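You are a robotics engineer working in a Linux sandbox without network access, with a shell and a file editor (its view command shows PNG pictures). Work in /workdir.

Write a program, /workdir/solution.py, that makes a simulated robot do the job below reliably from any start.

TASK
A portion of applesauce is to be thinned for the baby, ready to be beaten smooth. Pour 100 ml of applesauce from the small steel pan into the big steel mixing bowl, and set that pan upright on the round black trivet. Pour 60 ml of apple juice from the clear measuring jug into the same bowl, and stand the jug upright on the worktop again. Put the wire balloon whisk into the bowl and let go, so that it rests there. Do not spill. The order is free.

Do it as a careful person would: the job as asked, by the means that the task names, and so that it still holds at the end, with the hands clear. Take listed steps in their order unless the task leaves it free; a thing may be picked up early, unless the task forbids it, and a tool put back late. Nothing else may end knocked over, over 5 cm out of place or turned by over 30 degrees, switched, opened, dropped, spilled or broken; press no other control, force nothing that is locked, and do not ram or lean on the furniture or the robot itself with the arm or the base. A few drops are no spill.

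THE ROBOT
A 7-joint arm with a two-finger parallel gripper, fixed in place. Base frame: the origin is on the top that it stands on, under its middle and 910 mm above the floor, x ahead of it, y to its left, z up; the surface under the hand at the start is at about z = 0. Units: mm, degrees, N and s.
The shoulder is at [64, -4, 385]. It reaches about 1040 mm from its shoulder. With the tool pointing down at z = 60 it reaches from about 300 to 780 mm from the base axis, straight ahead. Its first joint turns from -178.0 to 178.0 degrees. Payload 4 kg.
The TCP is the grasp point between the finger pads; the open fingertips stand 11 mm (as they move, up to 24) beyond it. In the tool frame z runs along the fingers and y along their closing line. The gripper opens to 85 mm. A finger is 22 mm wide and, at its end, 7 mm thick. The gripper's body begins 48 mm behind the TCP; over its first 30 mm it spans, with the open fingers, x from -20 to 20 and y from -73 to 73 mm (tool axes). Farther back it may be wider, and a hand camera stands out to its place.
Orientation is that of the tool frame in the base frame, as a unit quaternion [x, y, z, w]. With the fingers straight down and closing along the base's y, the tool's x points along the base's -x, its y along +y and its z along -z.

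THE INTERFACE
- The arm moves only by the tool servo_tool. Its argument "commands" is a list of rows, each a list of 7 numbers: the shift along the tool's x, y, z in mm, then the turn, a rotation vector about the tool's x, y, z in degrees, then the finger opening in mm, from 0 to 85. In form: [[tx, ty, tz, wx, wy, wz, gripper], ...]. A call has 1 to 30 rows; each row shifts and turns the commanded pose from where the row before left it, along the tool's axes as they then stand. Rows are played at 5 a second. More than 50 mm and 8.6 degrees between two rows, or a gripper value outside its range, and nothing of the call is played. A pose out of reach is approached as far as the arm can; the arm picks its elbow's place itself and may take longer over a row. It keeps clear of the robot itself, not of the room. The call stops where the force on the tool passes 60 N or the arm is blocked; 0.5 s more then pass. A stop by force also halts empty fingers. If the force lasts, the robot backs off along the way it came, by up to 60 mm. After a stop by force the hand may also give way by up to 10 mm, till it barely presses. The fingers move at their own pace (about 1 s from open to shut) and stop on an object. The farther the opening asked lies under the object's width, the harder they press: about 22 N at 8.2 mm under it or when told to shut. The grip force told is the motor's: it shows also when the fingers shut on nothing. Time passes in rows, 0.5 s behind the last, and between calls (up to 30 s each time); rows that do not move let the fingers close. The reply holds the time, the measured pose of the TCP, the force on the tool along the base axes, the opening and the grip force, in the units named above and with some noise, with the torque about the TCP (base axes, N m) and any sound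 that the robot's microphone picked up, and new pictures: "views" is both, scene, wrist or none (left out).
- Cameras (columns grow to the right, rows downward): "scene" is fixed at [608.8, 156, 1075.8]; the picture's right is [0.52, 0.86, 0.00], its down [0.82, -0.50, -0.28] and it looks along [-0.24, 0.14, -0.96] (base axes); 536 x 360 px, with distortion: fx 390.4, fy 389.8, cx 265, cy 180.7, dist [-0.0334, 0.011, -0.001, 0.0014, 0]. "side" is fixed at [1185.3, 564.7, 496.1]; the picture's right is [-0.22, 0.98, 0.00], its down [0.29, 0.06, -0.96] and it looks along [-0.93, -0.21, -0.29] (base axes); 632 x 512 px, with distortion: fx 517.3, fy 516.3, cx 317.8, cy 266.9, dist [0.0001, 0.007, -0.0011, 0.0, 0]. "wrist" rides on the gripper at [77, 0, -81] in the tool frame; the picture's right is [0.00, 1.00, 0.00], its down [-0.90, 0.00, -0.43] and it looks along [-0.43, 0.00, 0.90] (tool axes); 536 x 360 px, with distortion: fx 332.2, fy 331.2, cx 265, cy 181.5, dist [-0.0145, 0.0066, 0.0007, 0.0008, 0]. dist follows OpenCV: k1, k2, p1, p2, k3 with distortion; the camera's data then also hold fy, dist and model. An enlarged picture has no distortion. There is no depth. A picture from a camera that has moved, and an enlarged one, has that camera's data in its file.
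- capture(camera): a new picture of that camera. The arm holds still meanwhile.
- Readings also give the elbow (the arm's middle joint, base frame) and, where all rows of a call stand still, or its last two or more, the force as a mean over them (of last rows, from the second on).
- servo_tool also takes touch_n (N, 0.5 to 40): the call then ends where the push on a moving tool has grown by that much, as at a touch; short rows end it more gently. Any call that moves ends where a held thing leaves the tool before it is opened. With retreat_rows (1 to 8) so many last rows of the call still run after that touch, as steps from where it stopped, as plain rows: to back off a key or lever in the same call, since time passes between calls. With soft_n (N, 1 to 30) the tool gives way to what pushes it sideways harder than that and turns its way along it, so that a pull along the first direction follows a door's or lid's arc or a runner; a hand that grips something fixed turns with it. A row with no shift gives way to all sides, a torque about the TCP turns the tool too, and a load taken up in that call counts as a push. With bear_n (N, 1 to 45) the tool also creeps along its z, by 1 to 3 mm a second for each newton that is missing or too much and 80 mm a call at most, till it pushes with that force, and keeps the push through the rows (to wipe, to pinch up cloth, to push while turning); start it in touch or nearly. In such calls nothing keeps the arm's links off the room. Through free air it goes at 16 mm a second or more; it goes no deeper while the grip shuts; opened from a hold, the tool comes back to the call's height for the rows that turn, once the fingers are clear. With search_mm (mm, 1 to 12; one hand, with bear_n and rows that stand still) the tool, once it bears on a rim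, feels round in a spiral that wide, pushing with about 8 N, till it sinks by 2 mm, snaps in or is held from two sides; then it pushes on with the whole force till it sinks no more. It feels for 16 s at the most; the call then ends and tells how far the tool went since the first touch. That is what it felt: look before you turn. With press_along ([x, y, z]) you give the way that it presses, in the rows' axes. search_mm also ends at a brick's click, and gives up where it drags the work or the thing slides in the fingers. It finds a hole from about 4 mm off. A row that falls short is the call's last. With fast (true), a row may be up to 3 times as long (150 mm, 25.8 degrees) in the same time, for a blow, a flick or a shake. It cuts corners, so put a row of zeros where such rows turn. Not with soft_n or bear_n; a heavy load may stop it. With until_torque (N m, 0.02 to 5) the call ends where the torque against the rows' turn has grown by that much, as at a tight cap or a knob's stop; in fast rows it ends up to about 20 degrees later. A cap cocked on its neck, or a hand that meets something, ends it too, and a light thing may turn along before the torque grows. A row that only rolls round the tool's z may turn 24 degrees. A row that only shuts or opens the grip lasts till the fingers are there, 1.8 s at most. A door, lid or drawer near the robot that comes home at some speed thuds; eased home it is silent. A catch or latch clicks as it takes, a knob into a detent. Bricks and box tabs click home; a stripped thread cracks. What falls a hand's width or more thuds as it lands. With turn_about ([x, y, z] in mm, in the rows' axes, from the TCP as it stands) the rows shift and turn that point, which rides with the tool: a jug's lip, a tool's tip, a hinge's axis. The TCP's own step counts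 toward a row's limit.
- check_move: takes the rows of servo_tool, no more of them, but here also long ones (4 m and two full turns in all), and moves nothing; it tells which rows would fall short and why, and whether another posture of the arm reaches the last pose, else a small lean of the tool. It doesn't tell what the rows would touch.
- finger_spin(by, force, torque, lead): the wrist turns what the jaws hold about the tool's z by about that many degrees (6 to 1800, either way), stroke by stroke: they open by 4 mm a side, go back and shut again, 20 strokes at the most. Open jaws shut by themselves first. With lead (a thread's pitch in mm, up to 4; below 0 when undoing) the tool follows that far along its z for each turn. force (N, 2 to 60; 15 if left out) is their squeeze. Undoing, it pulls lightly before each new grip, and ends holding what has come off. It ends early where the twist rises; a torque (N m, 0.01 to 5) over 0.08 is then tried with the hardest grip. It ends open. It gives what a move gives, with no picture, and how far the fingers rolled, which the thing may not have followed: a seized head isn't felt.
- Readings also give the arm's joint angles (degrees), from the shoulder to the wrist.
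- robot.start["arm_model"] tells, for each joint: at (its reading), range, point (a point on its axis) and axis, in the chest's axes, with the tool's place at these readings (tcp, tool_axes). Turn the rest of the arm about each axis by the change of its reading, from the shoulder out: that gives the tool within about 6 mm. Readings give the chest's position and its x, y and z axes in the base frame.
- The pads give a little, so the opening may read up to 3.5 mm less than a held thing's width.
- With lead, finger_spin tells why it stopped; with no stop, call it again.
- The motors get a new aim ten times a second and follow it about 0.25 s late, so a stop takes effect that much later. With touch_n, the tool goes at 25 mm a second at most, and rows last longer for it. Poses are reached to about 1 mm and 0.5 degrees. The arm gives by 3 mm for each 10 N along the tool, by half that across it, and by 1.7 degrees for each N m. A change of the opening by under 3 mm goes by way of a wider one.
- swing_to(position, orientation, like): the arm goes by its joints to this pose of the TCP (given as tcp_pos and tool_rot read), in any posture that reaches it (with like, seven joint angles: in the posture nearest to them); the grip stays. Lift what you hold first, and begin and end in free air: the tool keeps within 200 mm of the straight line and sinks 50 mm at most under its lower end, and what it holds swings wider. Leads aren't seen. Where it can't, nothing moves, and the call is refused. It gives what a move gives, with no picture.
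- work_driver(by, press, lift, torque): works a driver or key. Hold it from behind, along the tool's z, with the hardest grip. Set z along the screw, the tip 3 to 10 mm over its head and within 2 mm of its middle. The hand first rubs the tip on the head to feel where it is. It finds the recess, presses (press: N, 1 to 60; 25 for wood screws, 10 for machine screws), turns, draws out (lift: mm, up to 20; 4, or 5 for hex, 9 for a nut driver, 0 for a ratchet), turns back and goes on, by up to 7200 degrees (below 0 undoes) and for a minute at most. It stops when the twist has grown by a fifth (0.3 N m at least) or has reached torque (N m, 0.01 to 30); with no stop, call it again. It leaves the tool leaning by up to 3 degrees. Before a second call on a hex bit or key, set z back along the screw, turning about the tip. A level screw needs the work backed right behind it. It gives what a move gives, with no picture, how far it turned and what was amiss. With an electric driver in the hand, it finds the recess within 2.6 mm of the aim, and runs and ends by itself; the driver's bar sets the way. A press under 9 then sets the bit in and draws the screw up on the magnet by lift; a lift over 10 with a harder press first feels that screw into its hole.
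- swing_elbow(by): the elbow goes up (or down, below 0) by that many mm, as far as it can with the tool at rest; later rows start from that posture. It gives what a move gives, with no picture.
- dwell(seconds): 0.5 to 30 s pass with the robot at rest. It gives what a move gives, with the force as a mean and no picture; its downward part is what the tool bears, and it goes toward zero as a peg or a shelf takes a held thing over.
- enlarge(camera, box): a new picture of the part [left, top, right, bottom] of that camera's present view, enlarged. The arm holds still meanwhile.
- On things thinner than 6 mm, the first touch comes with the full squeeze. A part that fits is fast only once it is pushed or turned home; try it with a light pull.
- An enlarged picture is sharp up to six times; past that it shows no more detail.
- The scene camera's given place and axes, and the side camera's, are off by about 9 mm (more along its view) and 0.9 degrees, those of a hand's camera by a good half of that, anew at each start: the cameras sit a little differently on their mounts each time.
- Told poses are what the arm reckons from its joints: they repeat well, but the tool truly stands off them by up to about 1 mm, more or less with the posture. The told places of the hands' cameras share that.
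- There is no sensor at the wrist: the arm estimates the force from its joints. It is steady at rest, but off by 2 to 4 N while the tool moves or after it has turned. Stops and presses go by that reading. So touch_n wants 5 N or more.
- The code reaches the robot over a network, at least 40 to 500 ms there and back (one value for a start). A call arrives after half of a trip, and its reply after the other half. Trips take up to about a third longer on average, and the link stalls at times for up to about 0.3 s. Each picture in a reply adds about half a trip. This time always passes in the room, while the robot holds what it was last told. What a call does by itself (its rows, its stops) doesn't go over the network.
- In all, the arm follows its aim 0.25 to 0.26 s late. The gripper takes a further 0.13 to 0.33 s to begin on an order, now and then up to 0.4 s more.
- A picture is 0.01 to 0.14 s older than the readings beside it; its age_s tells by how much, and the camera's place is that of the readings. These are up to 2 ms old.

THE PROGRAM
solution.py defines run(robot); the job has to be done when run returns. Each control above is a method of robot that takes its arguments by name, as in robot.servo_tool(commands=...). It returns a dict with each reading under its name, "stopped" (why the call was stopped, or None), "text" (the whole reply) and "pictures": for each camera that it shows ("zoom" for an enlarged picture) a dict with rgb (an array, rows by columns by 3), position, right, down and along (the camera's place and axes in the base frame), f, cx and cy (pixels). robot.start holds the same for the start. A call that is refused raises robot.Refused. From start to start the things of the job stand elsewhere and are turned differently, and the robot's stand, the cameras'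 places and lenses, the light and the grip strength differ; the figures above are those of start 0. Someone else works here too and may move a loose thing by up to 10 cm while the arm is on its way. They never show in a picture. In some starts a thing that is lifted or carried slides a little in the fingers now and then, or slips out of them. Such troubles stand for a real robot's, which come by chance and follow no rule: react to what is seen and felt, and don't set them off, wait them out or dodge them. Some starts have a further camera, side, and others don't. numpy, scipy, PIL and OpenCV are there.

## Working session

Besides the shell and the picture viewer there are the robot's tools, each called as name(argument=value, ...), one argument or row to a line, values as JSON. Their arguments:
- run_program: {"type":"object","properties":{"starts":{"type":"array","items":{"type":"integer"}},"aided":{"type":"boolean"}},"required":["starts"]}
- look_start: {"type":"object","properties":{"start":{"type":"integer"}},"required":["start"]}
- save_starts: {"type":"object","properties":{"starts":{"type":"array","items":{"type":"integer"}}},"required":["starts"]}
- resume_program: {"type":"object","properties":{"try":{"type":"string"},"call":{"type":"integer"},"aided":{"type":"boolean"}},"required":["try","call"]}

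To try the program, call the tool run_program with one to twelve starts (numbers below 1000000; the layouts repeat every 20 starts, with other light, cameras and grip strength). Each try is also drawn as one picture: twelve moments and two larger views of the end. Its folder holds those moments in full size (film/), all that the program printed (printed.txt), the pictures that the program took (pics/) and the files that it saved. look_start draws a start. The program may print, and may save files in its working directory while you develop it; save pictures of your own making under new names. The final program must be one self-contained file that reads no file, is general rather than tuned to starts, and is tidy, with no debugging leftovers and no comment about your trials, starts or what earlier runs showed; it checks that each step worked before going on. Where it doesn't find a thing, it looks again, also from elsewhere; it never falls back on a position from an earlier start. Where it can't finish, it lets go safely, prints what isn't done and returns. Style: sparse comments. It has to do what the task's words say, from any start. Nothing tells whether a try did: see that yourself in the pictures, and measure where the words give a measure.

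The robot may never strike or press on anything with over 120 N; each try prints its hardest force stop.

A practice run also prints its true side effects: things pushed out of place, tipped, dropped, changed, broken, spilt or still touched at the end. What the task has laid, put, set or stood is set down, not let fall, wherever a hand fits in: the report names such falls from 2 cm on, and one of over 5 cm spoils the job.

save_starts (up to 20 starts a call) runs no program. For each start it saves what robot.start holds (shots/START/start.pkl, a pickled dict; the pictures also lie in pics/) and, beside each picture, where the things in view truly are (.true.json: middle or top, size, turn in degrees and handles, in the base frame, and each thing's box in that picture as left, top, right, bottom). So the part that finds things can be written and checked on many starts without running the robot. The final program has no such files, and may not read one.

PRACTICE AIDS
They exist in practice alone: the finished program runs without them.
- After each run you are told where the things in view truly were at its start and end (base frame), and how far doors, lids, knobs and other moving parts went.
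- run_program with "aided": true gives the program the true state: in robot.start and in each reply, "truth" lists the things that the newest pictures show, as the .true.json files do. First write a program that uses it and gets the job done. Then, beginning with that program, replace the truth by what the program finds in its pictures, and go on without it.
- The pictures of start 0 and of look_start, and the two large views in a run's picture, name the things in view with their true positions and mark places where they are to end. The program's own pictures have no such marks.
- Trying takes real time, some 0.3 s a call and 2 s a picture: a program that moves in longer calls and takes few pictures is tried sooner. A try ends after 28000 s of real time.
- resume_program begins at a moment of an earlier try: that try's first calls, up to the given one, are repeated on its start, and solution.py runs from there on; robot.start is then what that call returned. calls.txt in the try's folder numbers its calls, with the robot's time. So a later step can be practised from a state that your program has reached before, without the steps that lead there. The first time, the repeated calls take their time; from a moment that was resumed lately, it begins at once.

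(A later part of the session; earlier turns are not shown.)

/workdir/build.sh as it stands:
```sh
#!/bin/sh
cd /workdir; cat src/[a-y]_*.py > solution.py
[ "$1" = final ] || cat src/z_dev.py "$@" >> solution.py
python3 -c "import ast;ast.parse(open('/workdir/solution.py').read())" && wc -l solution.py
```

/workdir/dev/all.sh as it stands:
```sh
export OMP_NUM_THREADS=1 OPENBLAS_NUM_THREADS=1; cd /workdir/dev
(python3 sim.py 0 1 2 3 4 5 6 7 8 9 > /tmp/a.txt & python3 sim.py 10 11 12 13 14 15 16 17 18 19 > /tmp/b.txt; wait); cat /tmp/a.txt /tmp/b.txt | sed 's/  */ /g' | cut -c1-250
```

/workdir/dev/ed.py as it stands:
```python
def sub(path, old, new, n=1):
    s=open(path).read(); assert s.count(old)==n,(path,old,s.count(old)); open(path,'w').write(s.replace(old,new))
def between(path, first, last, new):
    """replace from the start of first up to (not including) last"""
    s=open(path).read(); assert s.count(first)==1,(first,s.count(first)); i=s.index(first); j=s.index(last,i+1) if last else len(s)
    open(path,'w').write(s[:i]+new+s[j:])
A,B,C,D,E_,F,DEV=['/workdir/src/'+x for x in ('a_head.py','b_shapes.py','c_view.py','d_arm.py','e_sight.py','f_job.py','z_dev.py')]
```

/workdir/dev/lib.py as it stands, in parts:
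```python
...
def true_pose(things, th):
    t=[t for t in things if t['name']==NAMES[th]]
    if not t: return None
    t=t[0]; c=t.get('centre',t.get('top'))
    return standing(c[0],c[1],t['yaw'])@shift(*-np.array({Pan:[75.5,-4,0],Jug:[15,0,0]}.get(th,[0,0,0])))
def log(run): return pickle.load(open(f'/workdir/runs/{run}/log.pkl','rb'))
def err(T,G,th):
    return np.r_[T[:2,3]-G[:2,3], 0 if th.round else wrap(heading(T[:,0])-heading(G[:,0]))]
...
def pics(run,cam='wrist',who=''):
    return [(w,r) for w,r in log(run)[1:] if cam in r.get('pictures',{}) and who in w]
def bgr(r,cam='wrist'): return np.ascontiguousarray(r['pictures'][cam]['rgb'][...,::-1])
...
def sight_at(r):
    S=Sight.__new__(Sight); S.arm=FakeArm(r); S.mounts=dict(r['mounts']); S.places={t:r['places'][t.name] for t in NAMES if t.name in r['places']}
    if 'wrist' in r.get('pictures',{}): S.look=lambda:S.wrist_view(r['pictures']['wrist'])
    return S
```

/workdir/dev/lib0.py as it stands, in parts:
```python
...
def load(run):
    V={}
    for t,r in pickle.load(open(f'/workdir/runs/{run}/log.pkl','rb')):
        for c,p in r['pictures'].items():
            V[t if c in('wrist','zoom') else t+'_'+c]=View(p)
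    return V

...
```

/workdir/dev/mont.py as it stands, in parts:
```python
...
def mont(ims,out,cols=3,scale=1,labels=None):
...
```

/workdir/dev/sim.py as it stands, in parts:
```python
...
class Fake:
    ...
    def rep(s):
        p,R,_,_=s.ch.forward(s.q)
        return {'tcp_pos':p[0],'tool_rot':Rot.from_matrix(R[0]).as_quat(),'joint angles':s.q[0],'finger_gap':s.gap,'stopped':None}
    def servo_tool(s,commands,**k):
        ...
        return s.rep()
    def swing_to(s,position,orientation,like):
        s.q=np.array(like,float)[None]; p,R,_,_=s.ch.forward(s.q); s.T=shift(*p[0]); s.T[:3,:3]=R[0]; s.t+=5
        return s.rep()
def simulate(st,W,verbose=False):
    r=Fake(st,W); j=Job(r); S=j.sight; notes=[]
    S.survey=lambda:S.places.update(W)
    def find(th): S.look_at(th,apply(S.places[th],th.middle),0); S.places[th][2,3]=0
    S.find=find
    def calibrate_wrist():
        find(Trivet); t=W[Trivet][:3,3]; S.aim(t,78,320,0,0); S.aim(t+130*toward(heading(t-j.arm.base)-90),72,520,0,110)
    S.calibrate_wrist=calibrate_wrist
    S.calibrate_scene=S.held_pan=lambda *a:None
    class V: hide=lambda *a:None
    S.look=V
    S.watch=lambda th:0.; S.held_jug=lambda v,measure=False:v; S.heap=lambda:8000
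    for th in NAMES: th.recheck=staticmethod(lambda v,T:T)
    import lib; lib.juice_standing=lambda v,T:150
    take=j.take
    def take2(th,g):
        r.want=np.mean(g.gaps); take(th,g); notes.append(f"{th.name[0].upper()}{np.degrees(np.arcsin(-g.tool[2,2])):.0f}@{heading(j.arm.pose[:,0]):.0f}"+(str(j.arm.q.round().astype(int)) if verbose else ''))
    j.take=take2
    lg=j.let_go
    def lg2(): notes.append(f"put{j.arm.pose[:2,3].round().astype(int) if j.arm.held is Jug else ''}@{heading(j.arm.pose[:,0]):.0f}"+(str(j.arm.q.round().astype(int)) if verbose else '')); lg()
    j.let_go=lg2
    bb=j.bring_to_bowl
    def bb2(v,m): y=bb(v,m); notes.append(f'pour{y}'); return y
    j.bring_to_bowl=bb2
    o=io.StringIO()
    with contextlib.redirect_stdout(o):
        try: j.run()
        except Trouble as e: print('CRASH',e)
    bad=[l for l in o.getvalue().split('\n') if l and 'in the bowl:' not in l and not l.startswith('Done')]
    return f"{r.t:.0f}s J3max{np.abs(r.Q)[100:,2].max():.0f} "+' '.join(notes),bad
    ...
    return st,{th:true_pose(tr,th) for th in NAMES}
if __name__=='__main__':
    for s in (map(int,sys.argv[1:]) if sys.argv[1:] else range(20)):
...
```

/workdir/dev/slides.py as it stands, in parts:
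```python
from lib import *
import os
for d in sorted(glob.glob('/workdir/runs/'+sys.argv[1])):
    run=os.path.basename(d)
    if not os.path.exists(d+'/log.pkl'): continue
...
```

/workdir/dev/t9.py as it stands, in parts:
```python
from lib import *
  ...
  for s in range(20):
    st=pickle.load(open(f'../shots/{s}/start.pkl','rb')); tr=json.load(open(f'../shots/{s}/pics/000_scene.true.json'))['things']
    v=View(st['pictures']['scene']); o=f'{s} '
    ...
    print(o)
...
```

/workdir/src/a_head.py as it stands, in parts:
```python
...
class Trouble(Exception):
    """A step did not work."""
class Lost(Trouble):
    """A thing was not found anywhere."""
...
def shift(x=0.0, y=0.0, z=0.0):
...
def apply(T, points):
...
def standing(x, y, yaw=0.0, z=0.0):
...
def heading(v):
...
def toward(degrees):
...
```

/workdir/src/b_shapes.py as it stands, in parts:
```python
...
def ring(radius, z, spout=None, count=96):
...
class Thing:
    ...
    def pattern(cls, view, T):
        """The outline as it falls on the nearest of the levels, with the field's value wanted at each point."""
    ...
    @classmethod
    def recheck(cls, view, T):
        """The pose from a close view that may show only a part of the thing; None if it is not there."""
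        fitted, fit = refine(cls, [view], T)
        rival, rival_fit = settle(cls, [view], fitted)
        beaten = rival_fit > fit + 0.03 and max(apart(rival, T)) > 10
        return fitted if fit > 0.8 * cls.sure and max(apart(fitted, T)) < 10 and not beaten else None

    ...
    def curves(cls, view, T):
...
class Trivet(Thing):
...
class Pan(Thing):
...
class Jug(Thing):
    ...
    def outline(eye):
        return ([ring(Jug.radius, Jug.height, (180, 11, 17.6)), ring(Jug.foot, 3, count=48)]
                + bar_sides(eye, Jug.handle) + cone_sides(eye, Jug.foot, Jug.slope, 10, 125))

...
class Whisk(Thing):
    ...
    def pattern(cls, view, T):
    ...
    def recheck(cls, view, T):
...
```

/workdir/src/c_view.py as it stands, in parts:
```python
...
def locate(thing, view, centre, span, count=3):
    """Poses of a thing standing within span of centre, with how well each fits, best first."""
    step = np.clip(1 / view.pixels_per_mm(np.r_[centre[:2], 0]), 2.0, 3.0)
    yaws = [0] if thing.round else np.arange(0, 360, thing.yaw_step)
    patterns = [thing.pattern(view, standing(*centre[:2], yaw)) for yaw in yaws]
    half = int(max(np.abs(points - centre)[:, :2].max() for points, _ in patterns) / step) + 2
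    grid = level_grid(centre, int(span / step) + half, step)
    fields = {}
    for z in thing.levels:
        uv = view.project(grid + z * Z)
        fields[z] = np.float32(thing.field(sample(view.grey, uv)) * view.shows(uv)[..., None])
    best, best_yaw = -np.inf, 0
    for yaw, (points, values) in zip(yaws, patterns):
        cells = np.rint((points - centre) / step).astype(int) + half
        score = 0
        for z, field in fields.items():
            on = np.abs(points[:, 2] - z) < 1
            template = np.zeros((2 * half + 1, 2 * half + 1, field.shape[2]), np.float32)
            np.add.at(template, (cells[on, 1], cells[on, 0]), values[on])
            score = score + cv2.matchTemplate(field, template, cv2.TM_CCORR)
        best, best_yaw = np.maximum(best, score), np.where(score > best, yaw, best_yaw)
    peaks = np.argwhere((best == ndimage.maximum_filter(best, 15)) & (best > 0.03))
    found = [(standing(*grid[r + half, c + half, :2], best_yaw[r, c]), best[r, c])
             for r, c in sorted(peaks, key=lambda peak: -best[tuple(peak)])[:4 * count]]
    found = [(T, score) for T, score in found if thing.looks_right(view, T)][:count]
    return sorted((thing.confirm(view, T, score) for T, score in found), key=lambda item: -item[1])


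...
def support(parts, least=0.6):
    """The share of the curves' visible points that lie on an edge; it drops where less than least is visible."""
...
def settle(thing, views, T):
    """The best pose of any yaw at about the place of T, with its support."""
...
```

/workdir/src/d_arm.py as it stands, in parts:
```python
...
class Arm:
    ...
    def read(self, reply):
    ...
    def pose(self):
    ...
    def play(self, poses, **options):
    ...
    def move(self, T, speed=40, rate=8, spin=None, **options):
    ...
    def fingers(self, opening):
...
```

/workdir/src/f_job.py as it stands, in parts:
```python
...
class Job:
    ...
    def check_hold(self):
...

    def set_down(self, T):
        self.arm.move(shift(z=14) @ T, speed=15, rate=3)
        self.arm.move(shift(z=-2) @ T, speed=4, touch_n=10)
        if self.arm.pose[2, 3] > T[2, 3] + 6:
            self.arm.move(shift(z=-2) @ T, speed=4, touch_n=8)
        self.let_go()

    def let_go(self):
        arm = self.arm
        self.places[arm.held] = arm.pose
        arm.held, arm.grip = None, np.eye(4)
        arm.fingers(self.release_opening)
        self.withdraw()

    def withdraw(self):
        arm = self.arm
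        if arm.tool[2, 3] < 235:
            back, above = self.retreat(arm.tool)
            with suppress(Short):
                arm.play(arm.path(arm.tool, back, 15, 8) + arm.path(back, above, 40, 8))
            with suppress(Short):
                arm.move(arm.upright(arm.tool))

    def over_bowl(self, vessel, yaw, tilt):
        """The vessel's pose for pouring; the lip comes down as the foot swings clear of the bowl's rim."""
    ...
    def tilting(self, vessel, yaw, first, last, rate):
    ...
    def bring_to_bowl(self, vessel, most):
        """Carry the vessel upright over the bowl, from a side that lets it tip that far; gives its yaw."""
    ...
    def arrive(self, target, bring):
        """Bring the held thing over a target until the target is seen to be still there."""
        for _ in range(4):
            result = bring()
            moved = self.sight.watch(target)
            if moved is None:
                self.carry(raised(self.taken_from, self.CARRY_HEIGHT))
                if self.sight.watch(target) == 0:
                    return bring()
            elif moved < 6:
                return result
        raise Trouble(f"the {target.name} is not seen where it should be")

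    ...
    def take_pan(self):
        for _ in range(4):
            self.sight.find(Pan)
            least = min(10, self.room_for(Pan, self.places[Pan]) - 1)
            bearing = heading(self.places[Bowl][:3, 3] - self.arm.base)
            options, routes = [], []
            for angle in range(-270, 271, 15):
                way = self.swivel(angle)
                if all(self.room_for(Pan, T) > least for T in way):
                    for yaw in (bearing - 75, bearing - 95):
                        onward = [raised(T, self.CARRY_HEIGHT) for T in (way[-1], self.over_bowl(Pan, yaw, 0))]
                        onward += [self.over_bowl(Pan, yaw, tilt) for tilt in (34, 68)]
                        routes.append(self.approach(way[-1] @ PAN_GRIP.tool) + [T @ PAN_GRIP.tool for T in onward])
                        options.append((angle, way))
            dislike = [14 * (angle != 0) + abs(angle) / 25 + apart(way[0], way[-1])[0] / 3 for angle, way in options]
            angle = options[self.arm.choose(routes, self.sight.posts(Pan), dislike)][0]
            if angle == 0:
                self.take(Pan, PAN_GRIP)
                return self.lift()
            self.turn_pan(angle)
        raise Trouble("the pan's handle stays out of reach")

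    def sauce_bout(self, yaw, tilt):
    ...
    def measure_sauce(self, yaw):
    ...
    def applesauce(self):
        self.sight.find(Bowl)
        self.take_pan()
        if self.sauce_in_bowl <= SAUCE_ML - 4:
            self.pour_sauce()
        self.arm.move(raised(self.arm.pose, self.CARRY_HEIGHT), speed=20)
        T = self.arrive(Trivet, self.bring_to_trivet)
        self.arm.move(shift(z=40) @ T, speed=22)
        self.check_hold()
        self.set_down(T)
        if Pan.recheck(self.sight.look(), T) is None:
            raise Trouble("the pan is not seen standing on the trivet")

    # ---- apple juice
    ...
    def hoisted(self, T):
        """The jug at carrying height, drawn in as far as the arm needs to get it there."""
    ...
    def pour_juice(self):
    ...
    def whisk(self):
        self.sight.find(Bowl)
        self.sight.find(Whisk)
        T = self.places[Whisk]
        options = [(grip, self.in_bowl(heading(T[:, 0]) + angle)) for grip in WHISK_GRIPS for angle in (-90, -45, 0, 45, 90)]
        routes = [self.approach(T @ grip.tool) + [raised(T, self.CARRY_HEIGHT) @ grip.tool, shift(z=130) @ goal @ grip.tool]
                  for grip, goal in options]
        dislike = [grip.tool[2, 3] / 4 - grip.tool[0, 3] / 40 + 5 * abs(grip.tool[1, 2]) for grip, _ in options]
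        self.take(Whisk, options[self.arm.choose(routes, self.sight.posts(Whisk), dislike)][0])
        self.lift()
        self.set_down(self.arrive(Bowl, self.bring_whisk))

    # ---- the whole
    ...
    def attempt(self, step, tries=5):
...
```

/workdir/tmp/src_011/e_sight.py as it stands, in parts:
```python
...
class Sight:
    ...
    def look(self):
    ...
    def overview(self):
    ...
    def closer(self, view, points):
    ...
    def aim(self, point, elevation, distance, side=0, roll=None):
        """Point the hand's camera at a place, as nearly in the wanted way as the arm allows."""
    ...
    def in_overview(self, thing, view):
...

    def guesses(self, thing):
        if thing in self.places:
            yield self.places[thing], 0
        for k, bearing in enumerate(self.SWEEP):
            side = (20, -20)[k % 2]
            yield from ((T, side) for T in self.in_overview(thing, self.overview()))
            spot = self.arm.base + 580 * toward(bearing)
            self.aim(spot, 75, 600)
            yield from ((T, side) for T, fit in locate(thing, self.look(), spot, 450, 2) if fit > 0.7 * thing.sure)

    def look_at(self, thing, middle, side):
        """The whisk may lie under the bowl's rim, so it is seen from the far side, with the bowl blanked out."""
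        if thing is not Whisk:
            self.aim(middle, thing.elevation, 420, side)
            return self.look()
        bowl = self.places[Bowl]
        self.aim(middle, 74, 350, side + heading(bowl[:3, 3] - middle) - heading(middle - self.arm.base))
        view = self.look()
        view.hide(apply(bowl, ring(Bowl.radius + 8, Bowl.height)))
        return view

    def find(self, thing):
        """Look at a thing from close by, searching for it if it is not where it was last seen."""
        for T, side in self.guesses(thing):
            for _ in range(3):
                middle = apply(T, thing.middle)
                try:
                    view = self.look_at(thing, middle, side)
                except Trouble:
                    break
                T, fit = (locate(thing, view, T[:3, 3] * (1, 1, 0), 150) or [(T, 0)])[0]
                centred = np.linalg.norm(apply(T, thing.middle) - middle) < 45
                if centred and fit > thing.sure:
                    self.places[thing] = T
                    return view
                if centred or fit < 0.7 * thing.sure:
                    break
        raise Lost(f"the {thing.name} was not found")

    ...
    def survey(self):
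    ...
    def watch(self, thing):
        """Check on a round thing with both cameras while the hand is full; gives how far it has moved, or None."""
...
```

View /workdir/tmp/a.png

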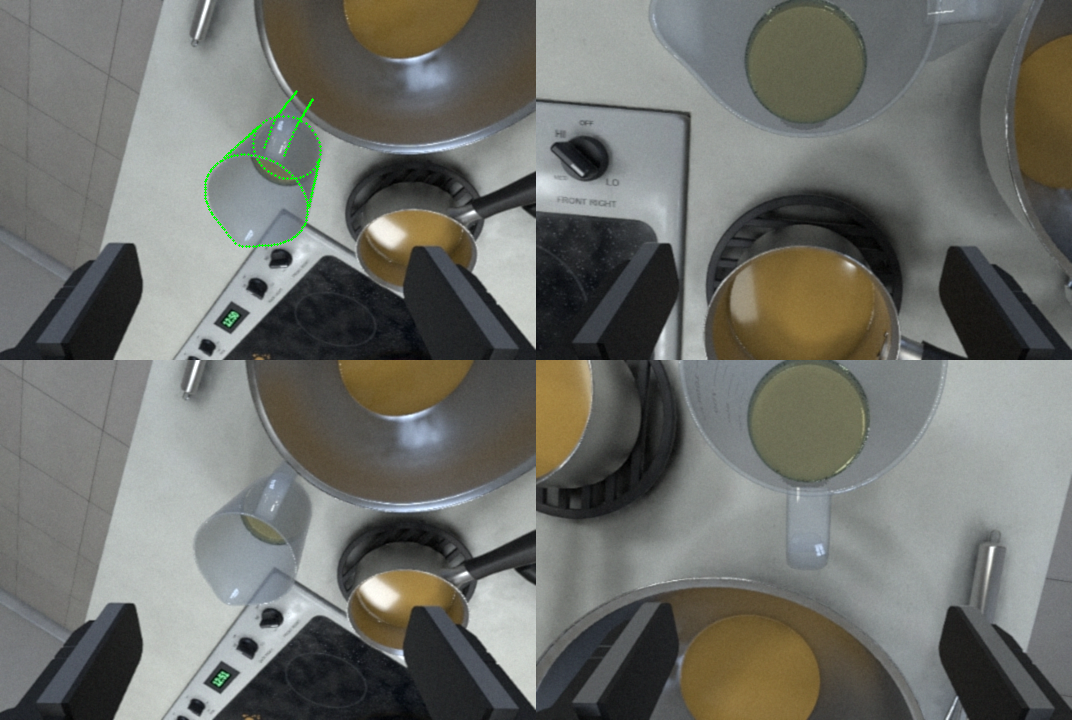

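```bash
cd /workdir/dev; python3 - <<'E'
from ed import *
sub(B,'''        return ([ring(Jug.radius, Jug.height, (180, 11, 17.6)), ring(Jug.foot, 3, count=48)]
''','''        rim = np.roll(ring(Jug.radius, Jug.height, (180, 11, 17.6), 288), 30, axis=0)
        return ([rim[:60], rim[60::3], ring(Jug.foot, 3, count=48)]
''')
between(E_,'''    def guesses(self, thing):''','''    def look_at(''','''    def guesses(self, thing):
        if thing in self.places:
            yield self.places[thing], 0
        for k, bearing in enumerate(self.SWEEP):
            side = (20, -20)[k % 2]
            yield from ((T, side) for T in self.in_overview(thing, self.overview()))
            spot = self.arm.base + 580 * toward(bearing)
            with suppress(Trouble):
                self.aim(spot, 75, 600)
                yield from ((T, side) for T, fit in locate(thing, self.look(), spot, 450, 2) if fit > 0.7 * thing.sure)

''')
between(E_,'''    def find(self, thing):''','''    def recheck(''','''    def home_in(self, thing, T, side):
        """Look at a likely place, and again wherever the thing shows, till it is seen well and in the middle."""
        for _ in range(3):
            middle = apply(T, thing.middle)
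            view = self.look_at(thing, middle, side)
            T, fit = (locate(thing, view, T[:3, 3] * (1, 1, 0), 150) or [(T, 0)])[0]
            centred = np.linalg.norm(apply(T, thing.middle) - middle) < 45
            if centred and thing is Jug and fit > 0.7 * thing.sure:
                self.aim(apply(T, 110 * Z), 86, 300, side)
                T, fit = settle(thing, [view, self.look()], T)
            if centred and fit > thing.sure:
                self.places[thing] = T
                return view
            if centred or fit < 0.7 * thing.sure:
                break
        raise Trouble(f"the {thing.name} is not there")

    def find(self, thing):
        """Look at a thing from close by, searching for it if it is not where it was last seen."""
        for T, side in self.guesses(thing):
            with suppress(Trouble):
                return self.home_in(thing, T, side)
        raise Lost(f"the {thing.name} was not found")

''')
E
python3 - <<'E'
from lib import *
L=log('011_start0')
vs=[sight_at(L[i][1]).look() for i in (83,86,98)]; T=L[86][1]['places']['jug']; G=true_pose(L[83][1]['truth'],Jug)
for k in ([0],[0,1],[0,2],[2]):
    R,g=settle(Jug,[vs[i] for i in k],T); print(err(R,G,Jug),g, support([(vs[i],Jug.curves(vs[i],T)) for i in k]))
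ims=[]
for run in ('011_start0','011_start4','011_start7'):
    print(sorted(glob.glob(f'../runs/{run}/film/*'))[-3:])
    for w,r in pics(run,who='watch')[-1:]: ims.append(bgr(r))
    for w,r in pics(run):
        if w=='applesauce>look': ims.append(bgr(r))
mont(ims,'../tmp/a.png',2,0.9)
E
python3 t9.py scene | sed 's/pan.*| jug/jug/' | cut -c1-150
```

```text
[-1.16 -1.06  0.37] 0.6641369506016673 0.5710547530411074
[-0.63 -1.06  0.32] 0.6746319080221241 0.49384092248004413
[-0.16  1.53 -0.17] 0.5729649690973678 0.46869418765074455
[-0.05  1.98 -2.4 ] 0.6652617486531303 0.3663335710563916
['../runs/011_start0/film/09_308s.png', '../runs/011_start0/film/10_372s.png', '../runs/011_start0/film/11_435s.png']
['../runs/011_start4/film/09_213s.png', '../runs/011_start4/film/10_253s.png', '../runs/011_start4/film/11_281s.png']
['../runs/011_start7/film/09_341s.png', '../runs/011_start7/film/10_414s.png', '../runs/011_start7/film/11_484s.png']
0 jug [([-11, 12, 0], 0.88), ([-479, -761, 118], 0.36), ([-163, -599, -67], 0.34)] 6.8s | 
1 jug [([3, -25, 0], 0.87), ([-183, -699, -129], 0.49), ([-224, -614, -3], 0.41)] 5.6s | 
2 jug [([12, -5, -3], 0.84), ([-165, -601, -15], 0.45), ([-221, -152, -35], 0.45)] 6.7s | 
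3 jug [([13, -18, -71], 0.56), ([-478, -1087, -14], 0.42), ([-4, -342, 146], 0.29)] 7.5s | 
4 jug [([-5, -7, -15], 0.56), ([-24, -465, -100], 0.38), ([-119, -304, -177], 0.28)] 9.3s | 
5 jug [([-16, -10, 1], 0.81), ([-311, -101, -76], 0.38), ([-412, -481, 2], 0.31)] 6.8s | 
6 jug [([-11, -7, 0], 0.79), ([-399, -795, -148], 0.46), ([-419, -670, 23], 0.33)] 7.4s | 
7 jug [([5, -7, 36], 0.56), ([464, -787, 94], 0.44), ([-125, -711, 144], 0.43)] 6.8s | 
8 jug [([-12, -14, -9], 0.73), ([-498, -818, 2], 0.33), ([-189, -340, -41], 0.28)] 7.0s | 
9 jug [([-4, 7, 0], 0.82), ([-404, -843, 151], 0.42), ([-205, -825, 158], 0.41)] 6.3s | 
10 jug [([-10, 22, -92], 0.62), ([-189, -557, -162], 0.43), ([-294, -784, -28], 0.4)] 7.4s | 
11 jug [([-3, -3, 1], 0.92), ([-257, -639, 27], 0.4), ([-405, -732, -42], 0.37)] 5.5s | 
12 jug [([-5, -13, 130], 0.61), ([-160, -671, 99], 0.51), ([-218, -73, -69], 0.37)] 6.1s | 
13 jug [([-4, -5, 0], 0.85), ([-208, -626, 71], 0.44), ([-88, -363, -122], 0.41)] 6.6s | 
14 jug [([-11, -14, 1], 0.81), ([-369, -850, -76], 0.44), ([-213, -718, -33], 0.41)] 6.1s | 
15 jug [([13, -5, -1], 0.89), ([-62, -312, 115], 0.52), ([-217, -88, 110], 0.41)] 6.0s | 
16 jug [([-1, 18, 1], 0.92), ([-195, -914, -146], 0.4), ([-120, -294, -71], 0.37)] 7.9s | 
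17 jug [([-13, 7, -167], 0.57), ([-322, -89, -140], 0.35), ([-128, -349, -31], 0.34)] 10.1s | 
18 jug [([14, 22, 1], 0.91), ([-196, -119, -59], 0.37), ([-391, -720, -164], 0.28)] 6.8s | 
19 jug [([-14, -11, 1], 0.91), ([-302, -138, -87], 0.39), ([-107, -329, -136], 0.33)] 8.4s | 
```

View /workdir/tmp/a.png

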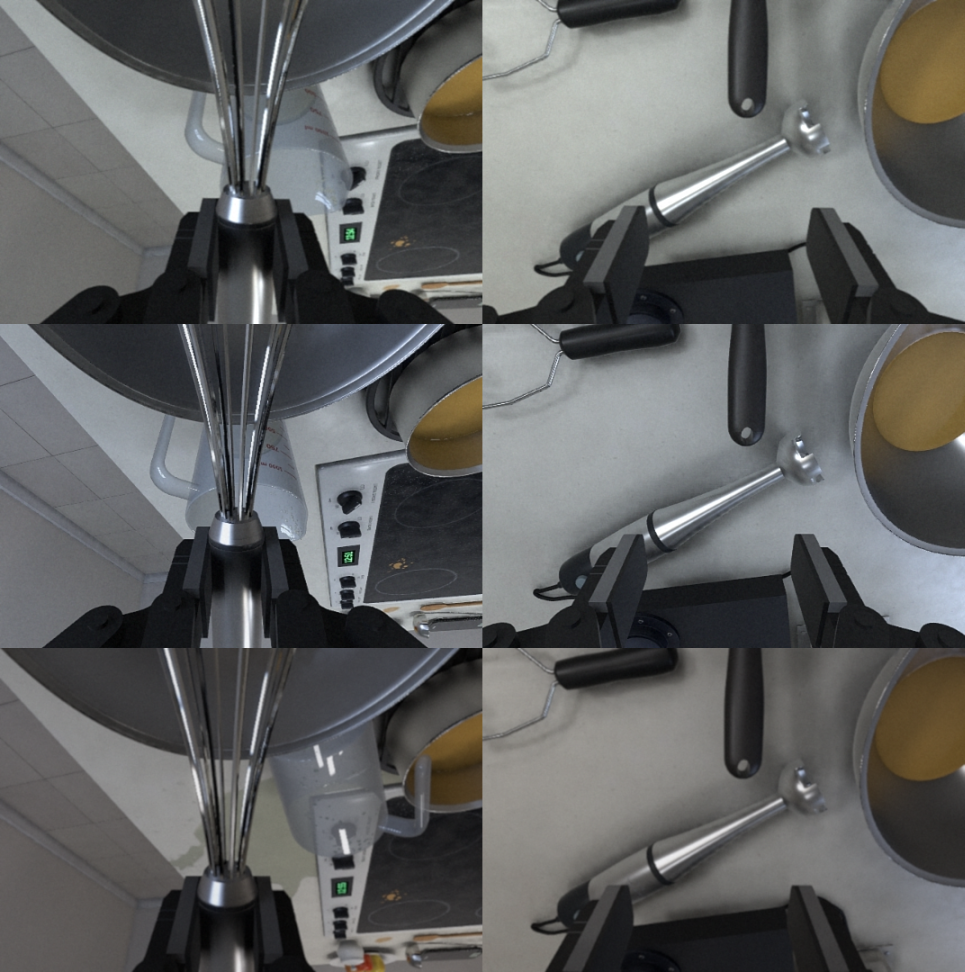

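```bash
cd /workdir/dev; python3 - <<'E'
from ed import *
sub(C,'thing.pattern(view, standing(*centre[:2], yaw)) for','thing.pattern(view, standing(*centre[:2], yaw, centre[2])) for')
sub(C,'standing(*grid[r + half, c + half, :2], best_yaw[r, c]), best[r, c])','standing(*grid[r + half, c + half, :2], best_yaw[r, c], centre[2]), best[r, c])')
sub(E_,'''    def home_in(self''','''    def footing(self, thing, T):
        on_trivet = thing is Pan and np.linalg.norm((T - self.places[Trivet])[:2, 3]) < 70
        return np.r_[T[:2, 3], Trivet.height * on_trivet]

    def home_in(self''')
sub(E_,'T[:3, 3] * (1, 1, 0), 150)','self.footing(thing, T), 150)')
between(F,'''    def set_down(self, T):''','''    def withdraw(''','''    def set_down(self, T):
        """Lower the held vessel until it bears, which also rights it if it has sagged in the fingers."""
        arm = self.arm
        for _ in range(3):
            arm.move(shift(z=-2) @ T, speed=4, rate=2, touch_n=9)
            if arm.pose[2, 3] < T[2, 3] + 6:
                break
        self.let_go()

    def let_go(self):
        arm = self.arm
        self.places[arm.held] = arm.pose
        arm.held, arm.grip = None, np.eye(4)
        arm.fingers(self.release_opening)
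        self.withdraw()

''')
sub(F,'''            result = bring()
            moved''','''            result = bring()
            self.check_hold()
            moved''')
sub(F,'''        if Pan.recheck(self.sight.look(), T) is None:
            raise Trouble("the pan is not seen standing on the trivet")
''','''        self.sight.find(Pan)
        self.sight.watch(Trivet)
        if np.linalg.norm((self.places[Pan] - self.places[Trivet])[:2, 3]) > 20:
            raise Trouble("the pan does not stand in the middle of the trivet")
''')
sub(F,'''        self.set_down(self.arrive(Bowl, self.bring_whisk))
''','''        T = self.arrive(Bowl, self.bring_whisk)
        self.arm.move(shift(z=30) @ T, speed=15, rate=3)
        self.arm.move(shift(z=3) @ T, speed=4, touch_n=6)
        self.let_go()
        self.sight.aim(apply(T, (-60, 0, 20)), 86, 350)
        self.sight.look()
''')
sub('sim.py',"'finger_gap':s.gap,","'finger_gap':s.gap,'grip_force':20,")
sub('sim.py',"S.places[th][2,3]=0","S.places[th]=standing(*S.places[th][:2,3],heading(S.places[th][:,0]),S.footing(th,S.places[th])[2]); th is Jug and S.aim(apply(S.places[th],110*Z),86,300,0)")
sub('sim.py',"j=Job(r);","j=globals().get('make_job',Job)(r);")
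sub('sim.py',"if __name__=='__main__':","import os\nif os.environ.get('X'): exec(open(os.environ['X']).read())\nif __name__=='__main__':")
E
sh all.sh
```

```text
0 312s J3max82 P90@-167 put@-107 P48@-107 pour-30 put@-100 J70@52 put[329 631]@-73 J72@-73 pour-40 put[329 616]@-48 W90@-90 put@-135 [] 6
1 277s J3max83 P90@25 put@-80 P48@-80 pour-30 put@-100 J72@-103 pour-30 put[368 615]@-60 W90@-80 put@-120 [] 3
2 279s J3max82 P48@-103 pour-30 put@-100 J70@-22 put[363 617]@-76 J72@-76 pour-30 put[363 603]@-48 W90@-90 put@-135 [] 4
3 281s J3max83 P48@-49 pour-20 put@-100 J70@4 put[332 625]@-74 J72@-74 pour-40 put[332 610]@-48 W90@-90 put@-135 [] 4
4 242s J3max82 P48@-94 pour-30 put@-100 J72@-91 pour-30 put[364 618]@-48 W90@-90 put@-135 [] 3
5 283s J3max81 P48@-35 pour-20 put@-100 J70@61 put[390 611]@-158 J72@-158 pour120 put[390 596]@168 W90@-90 put@-135 [] 4
6 281s J3max82 P48@-86 pour-30 put@-100 J70@155 put[369 616]@-137 J72@-137 pour-30 put[369 601]@-48 W90@-90 put@-135 [] 4
7 325s J3max81 P90@172 put@-68 P48@-68 pour-30 put@-100 J70@3 put[325 627]@-73 J72@-73 pour-40 put[325 612]@-48 W90@-90 put@-135 [] 5
8 322s J3max67 P90@155 put@-70 P48@-70 pour-30 put@-100 J55@-2 put[369 668]@-75 J72@-75 pour-30 put[369 653]@-48 W90@-90 put@-120 [] 4
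9 316s J3max82 P90@79 put@-71 P48@-71 pour-30 put@-100 J70@-62 put[360 619]@-76 J72@-76 pour-30 put[360 604]@-48 W90@-90 put@-135 [] 4
10 281s J3max83 P48@-10 pour-40 put@-100 J70@46 put[325 629]@-73 J72@-73 pour-40 put[325 614]@-48 W78@-78 put@-120 [] 5
11 244s J3max82 P48@-60 pour-30 put@-100 J72@-130 pour-30 put[373 618]@-60 W90@-86 put@-135 [] 4
12 281s J3max67 P48@-39 pour-30 put@-100 J70@36 put[338 676]@-72 J72@-72 pour-30 put[323 661]@-48 W90@-90 put@-120 [] 6
13 271s J3max74 P90@-136 put@-106 P48@-106 pour-30 put@-116 J72@-89 pour-30 put[394 599]@-60 W90@-90 put@-135 [] 5
14 283s J3max82 P48@-67 pour-30 put@-100 J70@76 put[348 622]@-155 J72@-155 pour120 put[348 607]@168 W90@-90 put@-135 [] 5
15 283s J3max81 P48@-101 pour-30 put@-100 J70@156 put[348 622]@-135 J72@-135 pour-30 put[363 607]@-60 W78@-90 put@-0 [] 5
16 287s J3max70 P90@-180 put@-60 P48@-60 pour-30 put@-100 J72@-111 pour-30 put[378 665]@-48 W90@-90 put@-120 [] 4
17 282s J3max81 P48@-95 pour-30 put@-100 J70@56 put[361 620]@-76 J72@-76 pour-30 put[361 605]@-48 W90@-90 put@-135 [] 4
18 281s J3max82 P48@-70 pour-30 put@-100 J70@-24 put[333 625]@-114 J72@-114 pour-30 put[333 610]@-48 W90@-90 put@-135 [] 4
19 281s J3max67 P48@-65 pour-30 put@-100 J70@164 put[328 674]@-132 J72@-132 pour-20 put[313 659]@-36 W90@-90 put@-120 [] 4
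```

save_starts(
  starts=[24,44,64],
)

```text
shots/24: start.pkl, pics/000_scene.true.json, pics/000_wrist.true.json, pics/000_side.true.json
shots/44: start.pkl, pics/000_scene.true.json, pics/000_wrist.true.json, pics/000_side.true.json
shots/64: start.pkl, pics/000_scene.true.json, pics/000_wrist.true.json, pics/000_side.true.json
```

```bash
cd /workdir/dev; python3 - <<'E'
import pickle
keys={s:round(float(pickle.load(open(f'../shots/{s}/start.pkl','rb'))['pictures']['scene']['position'][0]),1) for s in (4,24,44,64,1,11,13,16)}
print(keys)
plan={4:[],24:[47,52],44:[45,50,55,58],64:[54,60,64],1:60,11:60,13:60,16:0}
open('x_cal.py','w').write('''

PLAN = %r
def make_job(spy):
    plan = PLAN[round(float(spy.start['pictures']['scene']['position'][0]), 1)]
    class Cal(Job):
        def dump(self, vessel, most):
            real = self.places[Bowl]
            self.places[Bowl] = shift(130, -230) @ real
            yaw = self.bring_to_bowl(vessel, most)
            self.arm.move(self.over_bowl(vessel, yaw, 0), speed=20, rate=3)
            self.arm.play(self.tilting(vessel, yaw, 0, most, 4))
            self.arm.play([self.arm.pose] * (60 if vessel is Pan else 20))
            self.arm.play(self.tilting(vessel, yaw, most, 0, 6))
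            self.sight.look()
            self.places[Bowl] = real
        def pool(self):
            if hasattr(self.sight.look(), 'project'):
                self.sight.closer(self.sight.look(), apply(self.places[Bowl], ring(85, 20)))
        def run(self):
            S, arm = self.sight, self.arm
            S.survey()
            S.calibrate_wrist()
            S.find(Bowl)
            self.pool()
            if isinstance(plan, list):
                self.attempt(self.take_pan)
                for tilt in plan:
                    yaw = self.arrive(Bowl, lambda: self.bring_to_bowl(Pan, 68))
                    self.sauce_bout(yaw, tilt)
                    print('tilt', tilt, self.measure_sauce(yaw))
                    if tilt == plan[0]:
                        arm.play([arm.pose] * 30)
                        self.pool()
                self.dump(Pan, 112)
            else:
                self.attempt(self.take_jug)
                arm.move(self.hoisted(self.taken_from), speed=22, rate=3)
                if plan:
                    self.pour_juice()
                    print('before', self.juice_before, 'left', self.juice_left)
                    self.pool()
                self.dump(Jug, 104)
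    return Cal(spy)
''' % {keys[s]:plan[s] for s in plan})
E
X=x_cal.py python3 sim.py 4 1 11 13 16; cd ..; ./build.sh dev/x_cal.py
```

```text
{4: 135.7, 24: 482.7, 44: 126.8, 64: 404.0, 1: 395.9, 11: 469.3, 13: 637.7, 16: 476.1}
1556 solution.py
Traceback (most recent call last):
  File "/workdir/dev/sim.py", line 57, in <module>
    t=time.time(); print(s,*simulate(*layout(s),len(sys.argv) in (2,3,4)),round(time.time()-t))
                            ~~~~~~~~^^^^^^^^^^^^^^^^^^^^^^^^^^^^^^^^^^^^^
  File "/workdir/dev/sim.py", line 49, in simulate
    return f"{r.t:.0f}s J3max{np.abs(r.Q)[100:,2].max():.0f} "+' '.join(notes),bad
                              ~~~~~~~~~~~~~~~~~~~~~~~^^
    return umr_maximum(a, axis, None, out, keepdims, initial, where)
ValueError: zero-size array to reduction operation maximum which has no identity
```

```bash
cd /workdir/dev; sed -i 's/np.abs(r.Q)\[100:,2\]/np.abs(r.Q)[10:,2]/' sim.py;  X=x_cal.py python3 sim.py 4 1 11 13 16
```

```text
4 43s J3max21 P48@-94 ['CRASH the arm cannot tip the pan over the bowl'] 1
1 119s J3max29 J72@-103 pour-30 pour-50 ['before 150 left 89.99999999999353'] 1
11 120s J3max36 J72@-130 pour-30 pour-50 ['before 150 left 89.99999999999353'] 1
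13 119s J3max24 J72@-89 pour-30 pour-50 ['before 150 left 89.99999999999353'] 1
16 69s J3max26 J72@-111 pour-40 [] 1
```

```bash
cd /workdir/dev; sed -i 's/self.dump(Pan, 112)/Pan.lip_heights = ((0, 36, 70, 110), (225, 190, 170, 170)); self.dump(Pan, 105)/; s/shift(130, -230)/shift(160, -230)/' x_cal.py;  X=x_cal.py python3 sim.py 4 1 11 13 16; cd ..; ./build.sh dev/x_cal.py
```

```text
4 43s J3max21 P48@-94 ['CRASH the arm cannot tip the pan over the bowl'] 1
1 119s J3max29 J72@-103 pour-30 pour-50 ['before 150 left 89.99999999999353'] 1
11 120s J3max36 J72@-130 pour-30 pour-50 ['before 150 left 89.99999999999353'] 1
13 119s J3max24 J72@-89 pour-30 pour-60 ['before 150 left 89.99999999999353'] 2
16 70s J3max24 J72@-111 pour-50 [] 1
1556 solution.py
```

```bash
cd /workdir/dev; sed -i 's/(225, 190, 170, 170)/(225, 200, 230, 280)/' x_cal.py;  X=x_cal.py python3 sim.py 4 ; cd ..; ./build.sh dev/x_cal.py
```

```text
4 70s J3max87 P48@-94[-39  63 -21 105 -34  37 144] pour-80 [] 1
1556 solution.py
```

run_program(
  starts=[4,24,44,64,1,11,13,16],
  aided=true,
)

```text
start 4: the program ran to its end; ended at 99 s after 31 calls; force stops 0; side effects: spilled 224 ml or g; small pan is still touched; something was spilt; picture: runs/016_start4/film.png
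truly, at the start (base frame, mm): milk pan middle [476.0, 50.0, 49.0], turned -94.0 degrees; steel mixing bowl middle [310.0, 390.0, 63.0], turned -90.0 degrees; trivet top [130.0, 610.0, 18.0], turned -90.0 degrees; measuring jug middle [409.0, 678.0, 73.0], turned -91.0 degrees; main worktop top [110.0, 114.0, 0.0], turned -90.0 degrees; whisk middle [510.0, 420.0, 27.0], turned -90.0 degrees; blender plug middle [220.0, 53.0, 69.0], turned 180.0 degrees
truly, at the end (base frame, mm): milk pan middle [558.0, 110.0, 204.0], turned -70.0 degrees; steel mixing bowl middle [310.0, 390.0, 63.0], turned -90.0 degrees; trivet top [130.0, 610.0, 18.0], turned -90.0 degrees; measuring jug middle [409.0, 678.0, 73.0], turned -91.0 degrees; main worktop top [110.0, 114.0, 0.0], turned -90.0 degrees; whisk middle [510.0, 420.0, 27.0], turned -90.0 degrees; blender plug middle [220.0, 53.0, 69.0], turned 180.0 degrees; lid middle [250.0, -180.0, 93.0], turned -90.0 degrees
truly, parts that move: front right burner knob turns from 0 (shut) to 245 (open) degrees: 230 at the start, 230 to 230 on the way, 230 at the end; blender button slides from 0 (shut) to 3 (open) mm: -0 at the start, -0 to -0 on the way, -0 at the end; blender rotor turns from 0 (shut) to 360 (open) degrees: 0 at the start, 0 to 0 on the way, 0 at the end; dial turns from 0 (shut) to 355 (open) degrees: 0 at the start, 0 to 0 on the way, 0 at the end
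end 31 98.7

start 24: the program ran to its end; ended at 163 s after 63 calls; force stops 0; side effects: spilled 141 ml or g; small pan is still touched; something was spilt; picture: runs/016_start24/film.png
truly, at the start (base frame, mm): milk pan middle [476.0, 49.0, 49.0], turned -94.0 degrees; steel mixing bowl middle [310.0, 390.0, 63.0], turned -90.0 degrees; trivet top [130.0, 610.0, 18.0], turned -90.0 degrees; measuring jug middle [409.0, 678.0, 73.0], turned -91.0 degrees; main worktop top [110.0, 114.0, 0.0], turned -90.0 degrees; whisk middle [510.0, 420.0, 27.0], turned -90.0 degrees; hand blender middle [-9.0, 279.0, 30.0], turned 112.0 degrees; blender button middle [-130.0, 231.0, 58.0], slid to -0.0 (shut 0.0, open 3.0); potato masher middle [-76.0, 500.0, 29.0], turned -90.0 degrees
truly, at the end (base frame, mm): milk pan middle [556.0, 111.0, 195.0], turned -70.0 degrees; steel mixing bowl middle [310.0, 390.0, 63.0], turned -90.0 degrees; trivet top [130.0, 610.0, 18.0], turned -90.0 degrees; measuring jug middle [409.0, 678.0, 73.0], turned -91.0 degrees; main worktop top [110.0, 114.0, 0.0], turned -90.0 degrees; whisk middle [510.0, 420.0, 27.0], turned -90.0 degrees; blender plug middle [220.0, 53.0, 69.0], turned 180.0 degrees; lid middle [250.0, -180.0, 93.0], turned -90.0 degrees
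truly, parts that move: blender button slides from 0 (shut) to 3 (open) mm: -0 at the start, -0 to -0 on the way, -0 at the end; front right burner knob turns from 0 (shut) to 245 (open) degrees: 230 at the start, 230 to 230 on the way, 230 at the end; back right burner knob turns from 0 (shut) to 245 (open) degrees: 0 at the start, 0 to 0 on the way, 0 at the end; blender rotor turns from 0 (shut) to 360 (open) degrees: 0 at the start, 0 to 0 on the way, 0 at the end; dial turns from 0 (shut) to 355 (open) degrees: 0 at the start, 0 to 0 on the way, 0 at the end
tilt 47 135.36336375508293
tilt 52 159.86412249017988
end 63 162.3

start 44: the program ran to its end; ended at 215 s after 91 calls; force stops 0; side effects: spilled 93 ml or g; small pan is still touched; something was spilt; picture: runs/016_start44/film.png
truly, at the start (base frame, mm): milk pan middle [476.0, 49.0, 49.0], turned -94.0 degrees; steel mixing bowl middle [310.0, 390.0, 63.0], turned -90.0 degrees; trivet top [130.0, 610.0, 18.0], turned -90.0 degrees; measuring jug middle [409.0, 678.0, 73.0], turned -91.0 degrees; main worktop top [110.0, 114.0, 0.0], turned -90.0 degrees; whisk middle [510.0, 420.0, 27.0], turned -90.0 degrees; blender plug middle [220.0, 53.0, 69.0], turned 180.0 degrees
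truly, at the end (base frame, mm): milk pan middle [547.0, 96.0, 202.0], turned -80.0 degrees; steel mixing bowl middle [310.0, 390.0, 63.0], turned -90.0 degrees; trivet top [130.0, 610.0, 18.0], turned -90.0 degrees; measuring jug middle [409.0, 678.0, 73.0], turned -91.0 degrees; main worktop top [110.0, 114.0, 0.0], turned -90.0 degrees; whisk middle [510.0, 420.0, 27.0], turned -90.0 degrees; blender plug middle [220.0, 53.0, 69.0], turned 180.0 degrees; lid middle [250.0, -180.0, 93.0], turned -90.0 degrees; honey jar middle [250.0, -180.0, 48.0], turned -90.0 degrees
truly, parts that move: blender rotor turns from 0 (shut) to 360 (open) degrees: 0 at the start, 0 to 0 on the way, 0 at the end; front right burner knob turns from 0 (shut) to 245 (open) degrees: 230 at the start, 230 to 230 on the way, 230 at the end; blender button slides from 0 (shut) to 3 (open) mm: -0 at the start, -0 to -0 on the way, -0 at the end; dial turns from 0 (shut) to 355 (open) degrees: 0 at the start, 0 to 0 on the way, 0 at the end
tilt 45 13.452053911730793
tilt 50 152.69534079349938
tilt 55 184.00121450213817
tilt 58 201.99539811081561
end 91 214.6

start 64: the program ran to its end; ended at 192 s after 77 calls; force stops 0; side effects: spilled 64 ml or g; small pan is still touched; something was spilt; picture: runs/016_start64/film.png
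truly, at the start (base frame, mm): milk pan middle [476.0, 49.0, 49.0], turned -94.0 degrees; steel mixing bowl middle [310.0, 390.0, 63.0], turned -90.0 degrees; trivet top [130.0, 610.0, 18.0], turned -90.0 degrees; measuring jug middle [409.0, 678.0, 73.0], turned -91.0 degrees; main worktop top [110.0, 114.0, 0.0], turned -90.0 degrees; whisk middle [510.0, 420.0, 27.0], turned -90.0 degrees; blender plug middle [220.0, 53.0, 69.0], turned 180.0 degrees
truly, at the end (base frame, mm): milk pan middle [545.0, 96.0, 198.0], turned -81.0 degrees; steel mixing bowl middle [310.0, 390.0, 63.0], turned -90.0 degrees; trivet top [130.0, 610.0, 18.0], turned -90.0 degrees; measuring jug middle [409.0, 678.0, 73.0], turned -91.0 degrees; main worktop top [110.0, 114.0, 0.0], turned -90.0 degrees; whisk middle [510.0, 420.0, 27.0], turned -90.0 degrees; blender plug middle [220.0, 53.0, 69.0], turned 180.0 degrees; lid middle [250.0, -180.0, 93.0], turned -90.0 degrees; honey jar middle [250.0, -180.0, 48.0], turned -90.0 degrees
truly, parts that move: front right burner knob turns from 0 (shut) to 245 (open) degrees: 230 at the start, 230 to 230 on the way, 230 at the end; blender button slides from 0 (shut) to 3 (open) mm: -0 at the start, -0 to -0 on the way, -0 at the end; dial turns from 0 (shut) to 355 (open) degrees: 0 at the start, 0 to 0 on the way, 0 at the end
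tilt 54 168.10198694300578
tilt 60 202.73794369279497
tilt 64 220.61240085731782
end 77 191.5

start 1: the program ran to its end; ended at 150 s after 64 calls; force stops 0; side effects: spilled 83 ml or g; measuring jug is still touched; something was spilt; picture: runs/016_start1/film.png
truly, at the start (base frame, mm): milk pan middle [428.0, 18.0, 49.0], turned 25.0 degrees; steel mixing bowl middle [310.0, 390.0, 63.0], turned -90.0 degrees; trivet top [130.0, 610.0, 18.0], turned -90.0 degrees; measuring jug middle [410.0, 690.0, 73.0], turned -103.0 degrees; main worktop top [110.0, 114.0, 0.0], turned -90.0 degrees; whisk middle [503.0, 397.0, 27.0], turned -80.0 degrees; blender plug middle [220.0, 53.0, 69.0], turned 180.0 degrees
truly, at the end (base frame, mm): milk pan middle [428.0, 18.0, 49.0], turned 25.0 degrees; steel mixing bowl middle [310.0, 390.0, 63.0], turned -90.0 degrees; trivet top [130.0, 610.0, 18.0], turned -90.0 degrees; measuring jug middle [532.0, 85.0, 227.0], turned -50.0 degrees; main worktop top [110.0, 114.0, 0.0], turned -90.0 degrees; whisk middle [503.0, 397.0, 27.0], turned -80.0 degrees; blender plug middle [220.0, 53.0, 69.0], turned 180.0 degrees; lid middle [250.0, -180.0, 93.0], turned -90.0 degrees
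truly, parts that move: front right burner knob turns from 0 (shut) to 245 (open) degrees: 230 at the start, 230 to 230 on the way, 230 at the end; blender button slides from 0 (shut) to 3 (open) mm: -0 at the start, -0 to -0 on the way, -0 at the end; blender rotor turns from 0 (shut) to 360 (open) degrees: 0 at the start, 0 to 0 on the way, 0 at the end; back right burner knob turns from 0 (shut) to 245 (open) degrees: 0 at the start, 0 to 0 on the way, 0 at the end
apple juice in the bowl: 42 ml
apple juice in the bowl: 56 ml
apple juice in the bowl: 59 ml
before 140.15175253680357 left 80.96367648287774
end 64 149.7

start 11: the program ran to its end; ended at 157 s after 64 calls; force stops 0; side effects: spilled 90 ml or g; measuring jug is still touched; something was spilt; picture: runs/016_start11/film.png
truly, at the start (base frame, mm): milk pan middle [405.0, 39.0, 49.0], turned -60.0 degrees; steel mixing bowl middle [310.0, 390.0, 63.0], turned -90.0 degrees; trivet top [130.0, 610.0, 18.0], turned -90.0 degrees; measuring jug middle [438.0, 726.0, 73.0], turned -130.0 degrees; main worktop top [110.0, 114.0, 0.0], turned -90.0 degrees; whisk middle [536.0, 391.0, 27.0], turned -86.0 degrees
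truly, at the end (base frame, mm): milk pan middle [405.0, 39.0, 49.0], turned -60.0 degrees; steel mixing bowl middle [310.0, 390.0, 63.0], turned -90.0 degrees; trivet top [130.0, 610.0, 18.0], turned -90.0 degrees; measuring jug middle [533.0, 87.0, 227.0], turned -51.0 degrees; main worktop top [110.0, 114.0, 0.0], turned -90.0 degrees; whisk middle [536.0, 391.0, 27.0], turned -86.0 degrees; blender plug middle [220.0, 53.0, 69.0], turned 180.0 degrees; lid middle [250.0, -180.0, 93.0], turned -90.0 degrees
truly, parts that move: front right burner knob turns from 0 (shut) to 245 (open) degrees: 230 at the start, 230 to 230 on the way, 230 at the end; blender button slides from 0 (shut) to 3 (open) mm: -0 at the start, -0 to -0 on the way, -0 at the end; blender rotor turns from 0 (shut) to 360 (open) degrees: 0 at the start, 0 to 0 on the way, 0 at the end; back right burner knob turns from 0 (shut) to 245 (open) degrees: 0 at the start, 0 to 0 on the way, 0 at the end
apple juice in the bowl: 32 ml
apple juice in the bowl: 51 ml
apple juice in the bowl: 58 ml
before 147.3011484671414 left 88.86362318322834
end 64 156.5

start 13: the program ran to its end; ended at 150 s after 64 calls; force stops 0; side effects: spilled 86 ml or g; measuring jug is still touched; something was spilt; picture: runs/016_start13/film.png
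truly, at the start (base frame, mm): milk pan middle [442.0, 47.0, 49.0], turned -136.0 degrees; steel mixing bowl middle [310.0, 390.0, 63.0], turned -90.0 degrees; trivet top [210.0, 641.0, 18.0], turned -96.0 degrees; measuring jug middle [424.0, 704.0, 73.0], turned -89.0 degrees; main worktop top [110.0, 114.0, 0.0], turned -90.0 degrees; whisk middle [510.0, 420.0, 27.0], turned -90.0 degrees; blender rotor middle [157.0, 346.0, 32.0], turned to 0.0 degrees (shut 0.0, open 360.0)
truly, at the end (base frame, mm): milk pan middle [442.0, 47.0, 49.0], turned -136.0 degrees; steel mixing bowl middle [310.0, 390.0, 63.0], turned -90.0 degrees; trivet top [210.0, 641.0, 18.0], turned -96.0 degrees; measuring jug middle [523.0, 70.0, 217.0], turned -60.0 degrees; main worktop top [110.0, 114.0, 0.0], turned -90.0 degrees; whisk middle [510.0, 420.0, 27.0], turned -90.0 degrees; blender plug middle [220.0, 53.0, 69.0], turned 180.0 degrees; lid middle [250.0, -180.0, 93.0], turned -90.0 degrees; honey jar middle [250.0, -180.0, 48.0], turned -90.0 degrees
truly, parts that move: blender rotor turns from 0 (shut) to 360 (open) degrees: 0 at the start, 0 to 0 on the way, 0 at the end; front right burner knob turns from 0 (shut) to 245 (open) degrees: 230 at the start, 230 to 230 on the way, 230 at the end; back right burner knob turns from 0 (shut) to 245 (open) degrees: 0 at the start, 0 to 0 on the way, 0 at the end
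apple juice in the bowl: 32 ml
apple juice in the bowl: 48 ml
apple juice in the bowl: 60 ml
before 145.34251238713972 left 84.86939953417868
end 64 150.2

start 16: the program ran to its end; ended at 97 s after 32 calls; force stops 0; side effects: spilled 150 ml or g; measuring jug is still touched; something was spilt; picture: runs/016_start16/film.png
truly, at the start (base frame, mm): milk pan middle [422.0, 104.0, 49.0], turned -180.0 degrees; steel mixing bowl middle [310.0, 440.0, 63.0], turned -90.0 degrees; trivet top [130.0, 660.0, 18.0], turned -90.0 degrees; measuring jug middle [433.0, 741.0, 73.0], turned -111.0 degrees; main worktop top [110.0, 164.0, 0.0], turned -90.0 degrees; whisk middle [510.0, 470.0, 27.0], turned -90.0 degrees; blender plug middle [220.0, 103.0, 69.0], turned 180.0 degrees
truly, at the end (base frame, mm): milk pan middle [422.0, 104.0, 49.0], turned -180.0 degrees; steel mixing bowl middle [310.0, 440.0, 63.0], turned -90.0 degrees; trivet top [130.0, 660.0, 18.0], turned -90.0 degrees; measuring jug middle [535.0, 132.0, 222.0], turned -50.0 degrees; main worktop top [110.0, 164.0, 0.0], turned -90.0 degrees; whisk middle [510.0, 470.0, 27.0], turned -90.0 degrees; blender plug middle [220.0, 103.0, 69.0], turned 180.0 degrees; lid middle [250.0, -130.0, 93.0], turned -90.0 degrees
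truly, parts that move: front right burner knob turns from 0 (shut) to 245 (open) degrees: 230 at the start, 230 to 230 on the way, 230 at the end; blender button slides from 0 (shut) to 3 (open) mm: -0 at the start, -0 to -0 on the way, -0 at the end; back right burner knob turns from 0 (shut) to 245 (open) degrees: 0 at the start, 0 to 0 on the way, 0 at the end; blender rotor turns from 0 (shut) to 360 (open) degrees: 0 at the start, 0 to 0 on the way, 0 at the end
end 32 96.5
```

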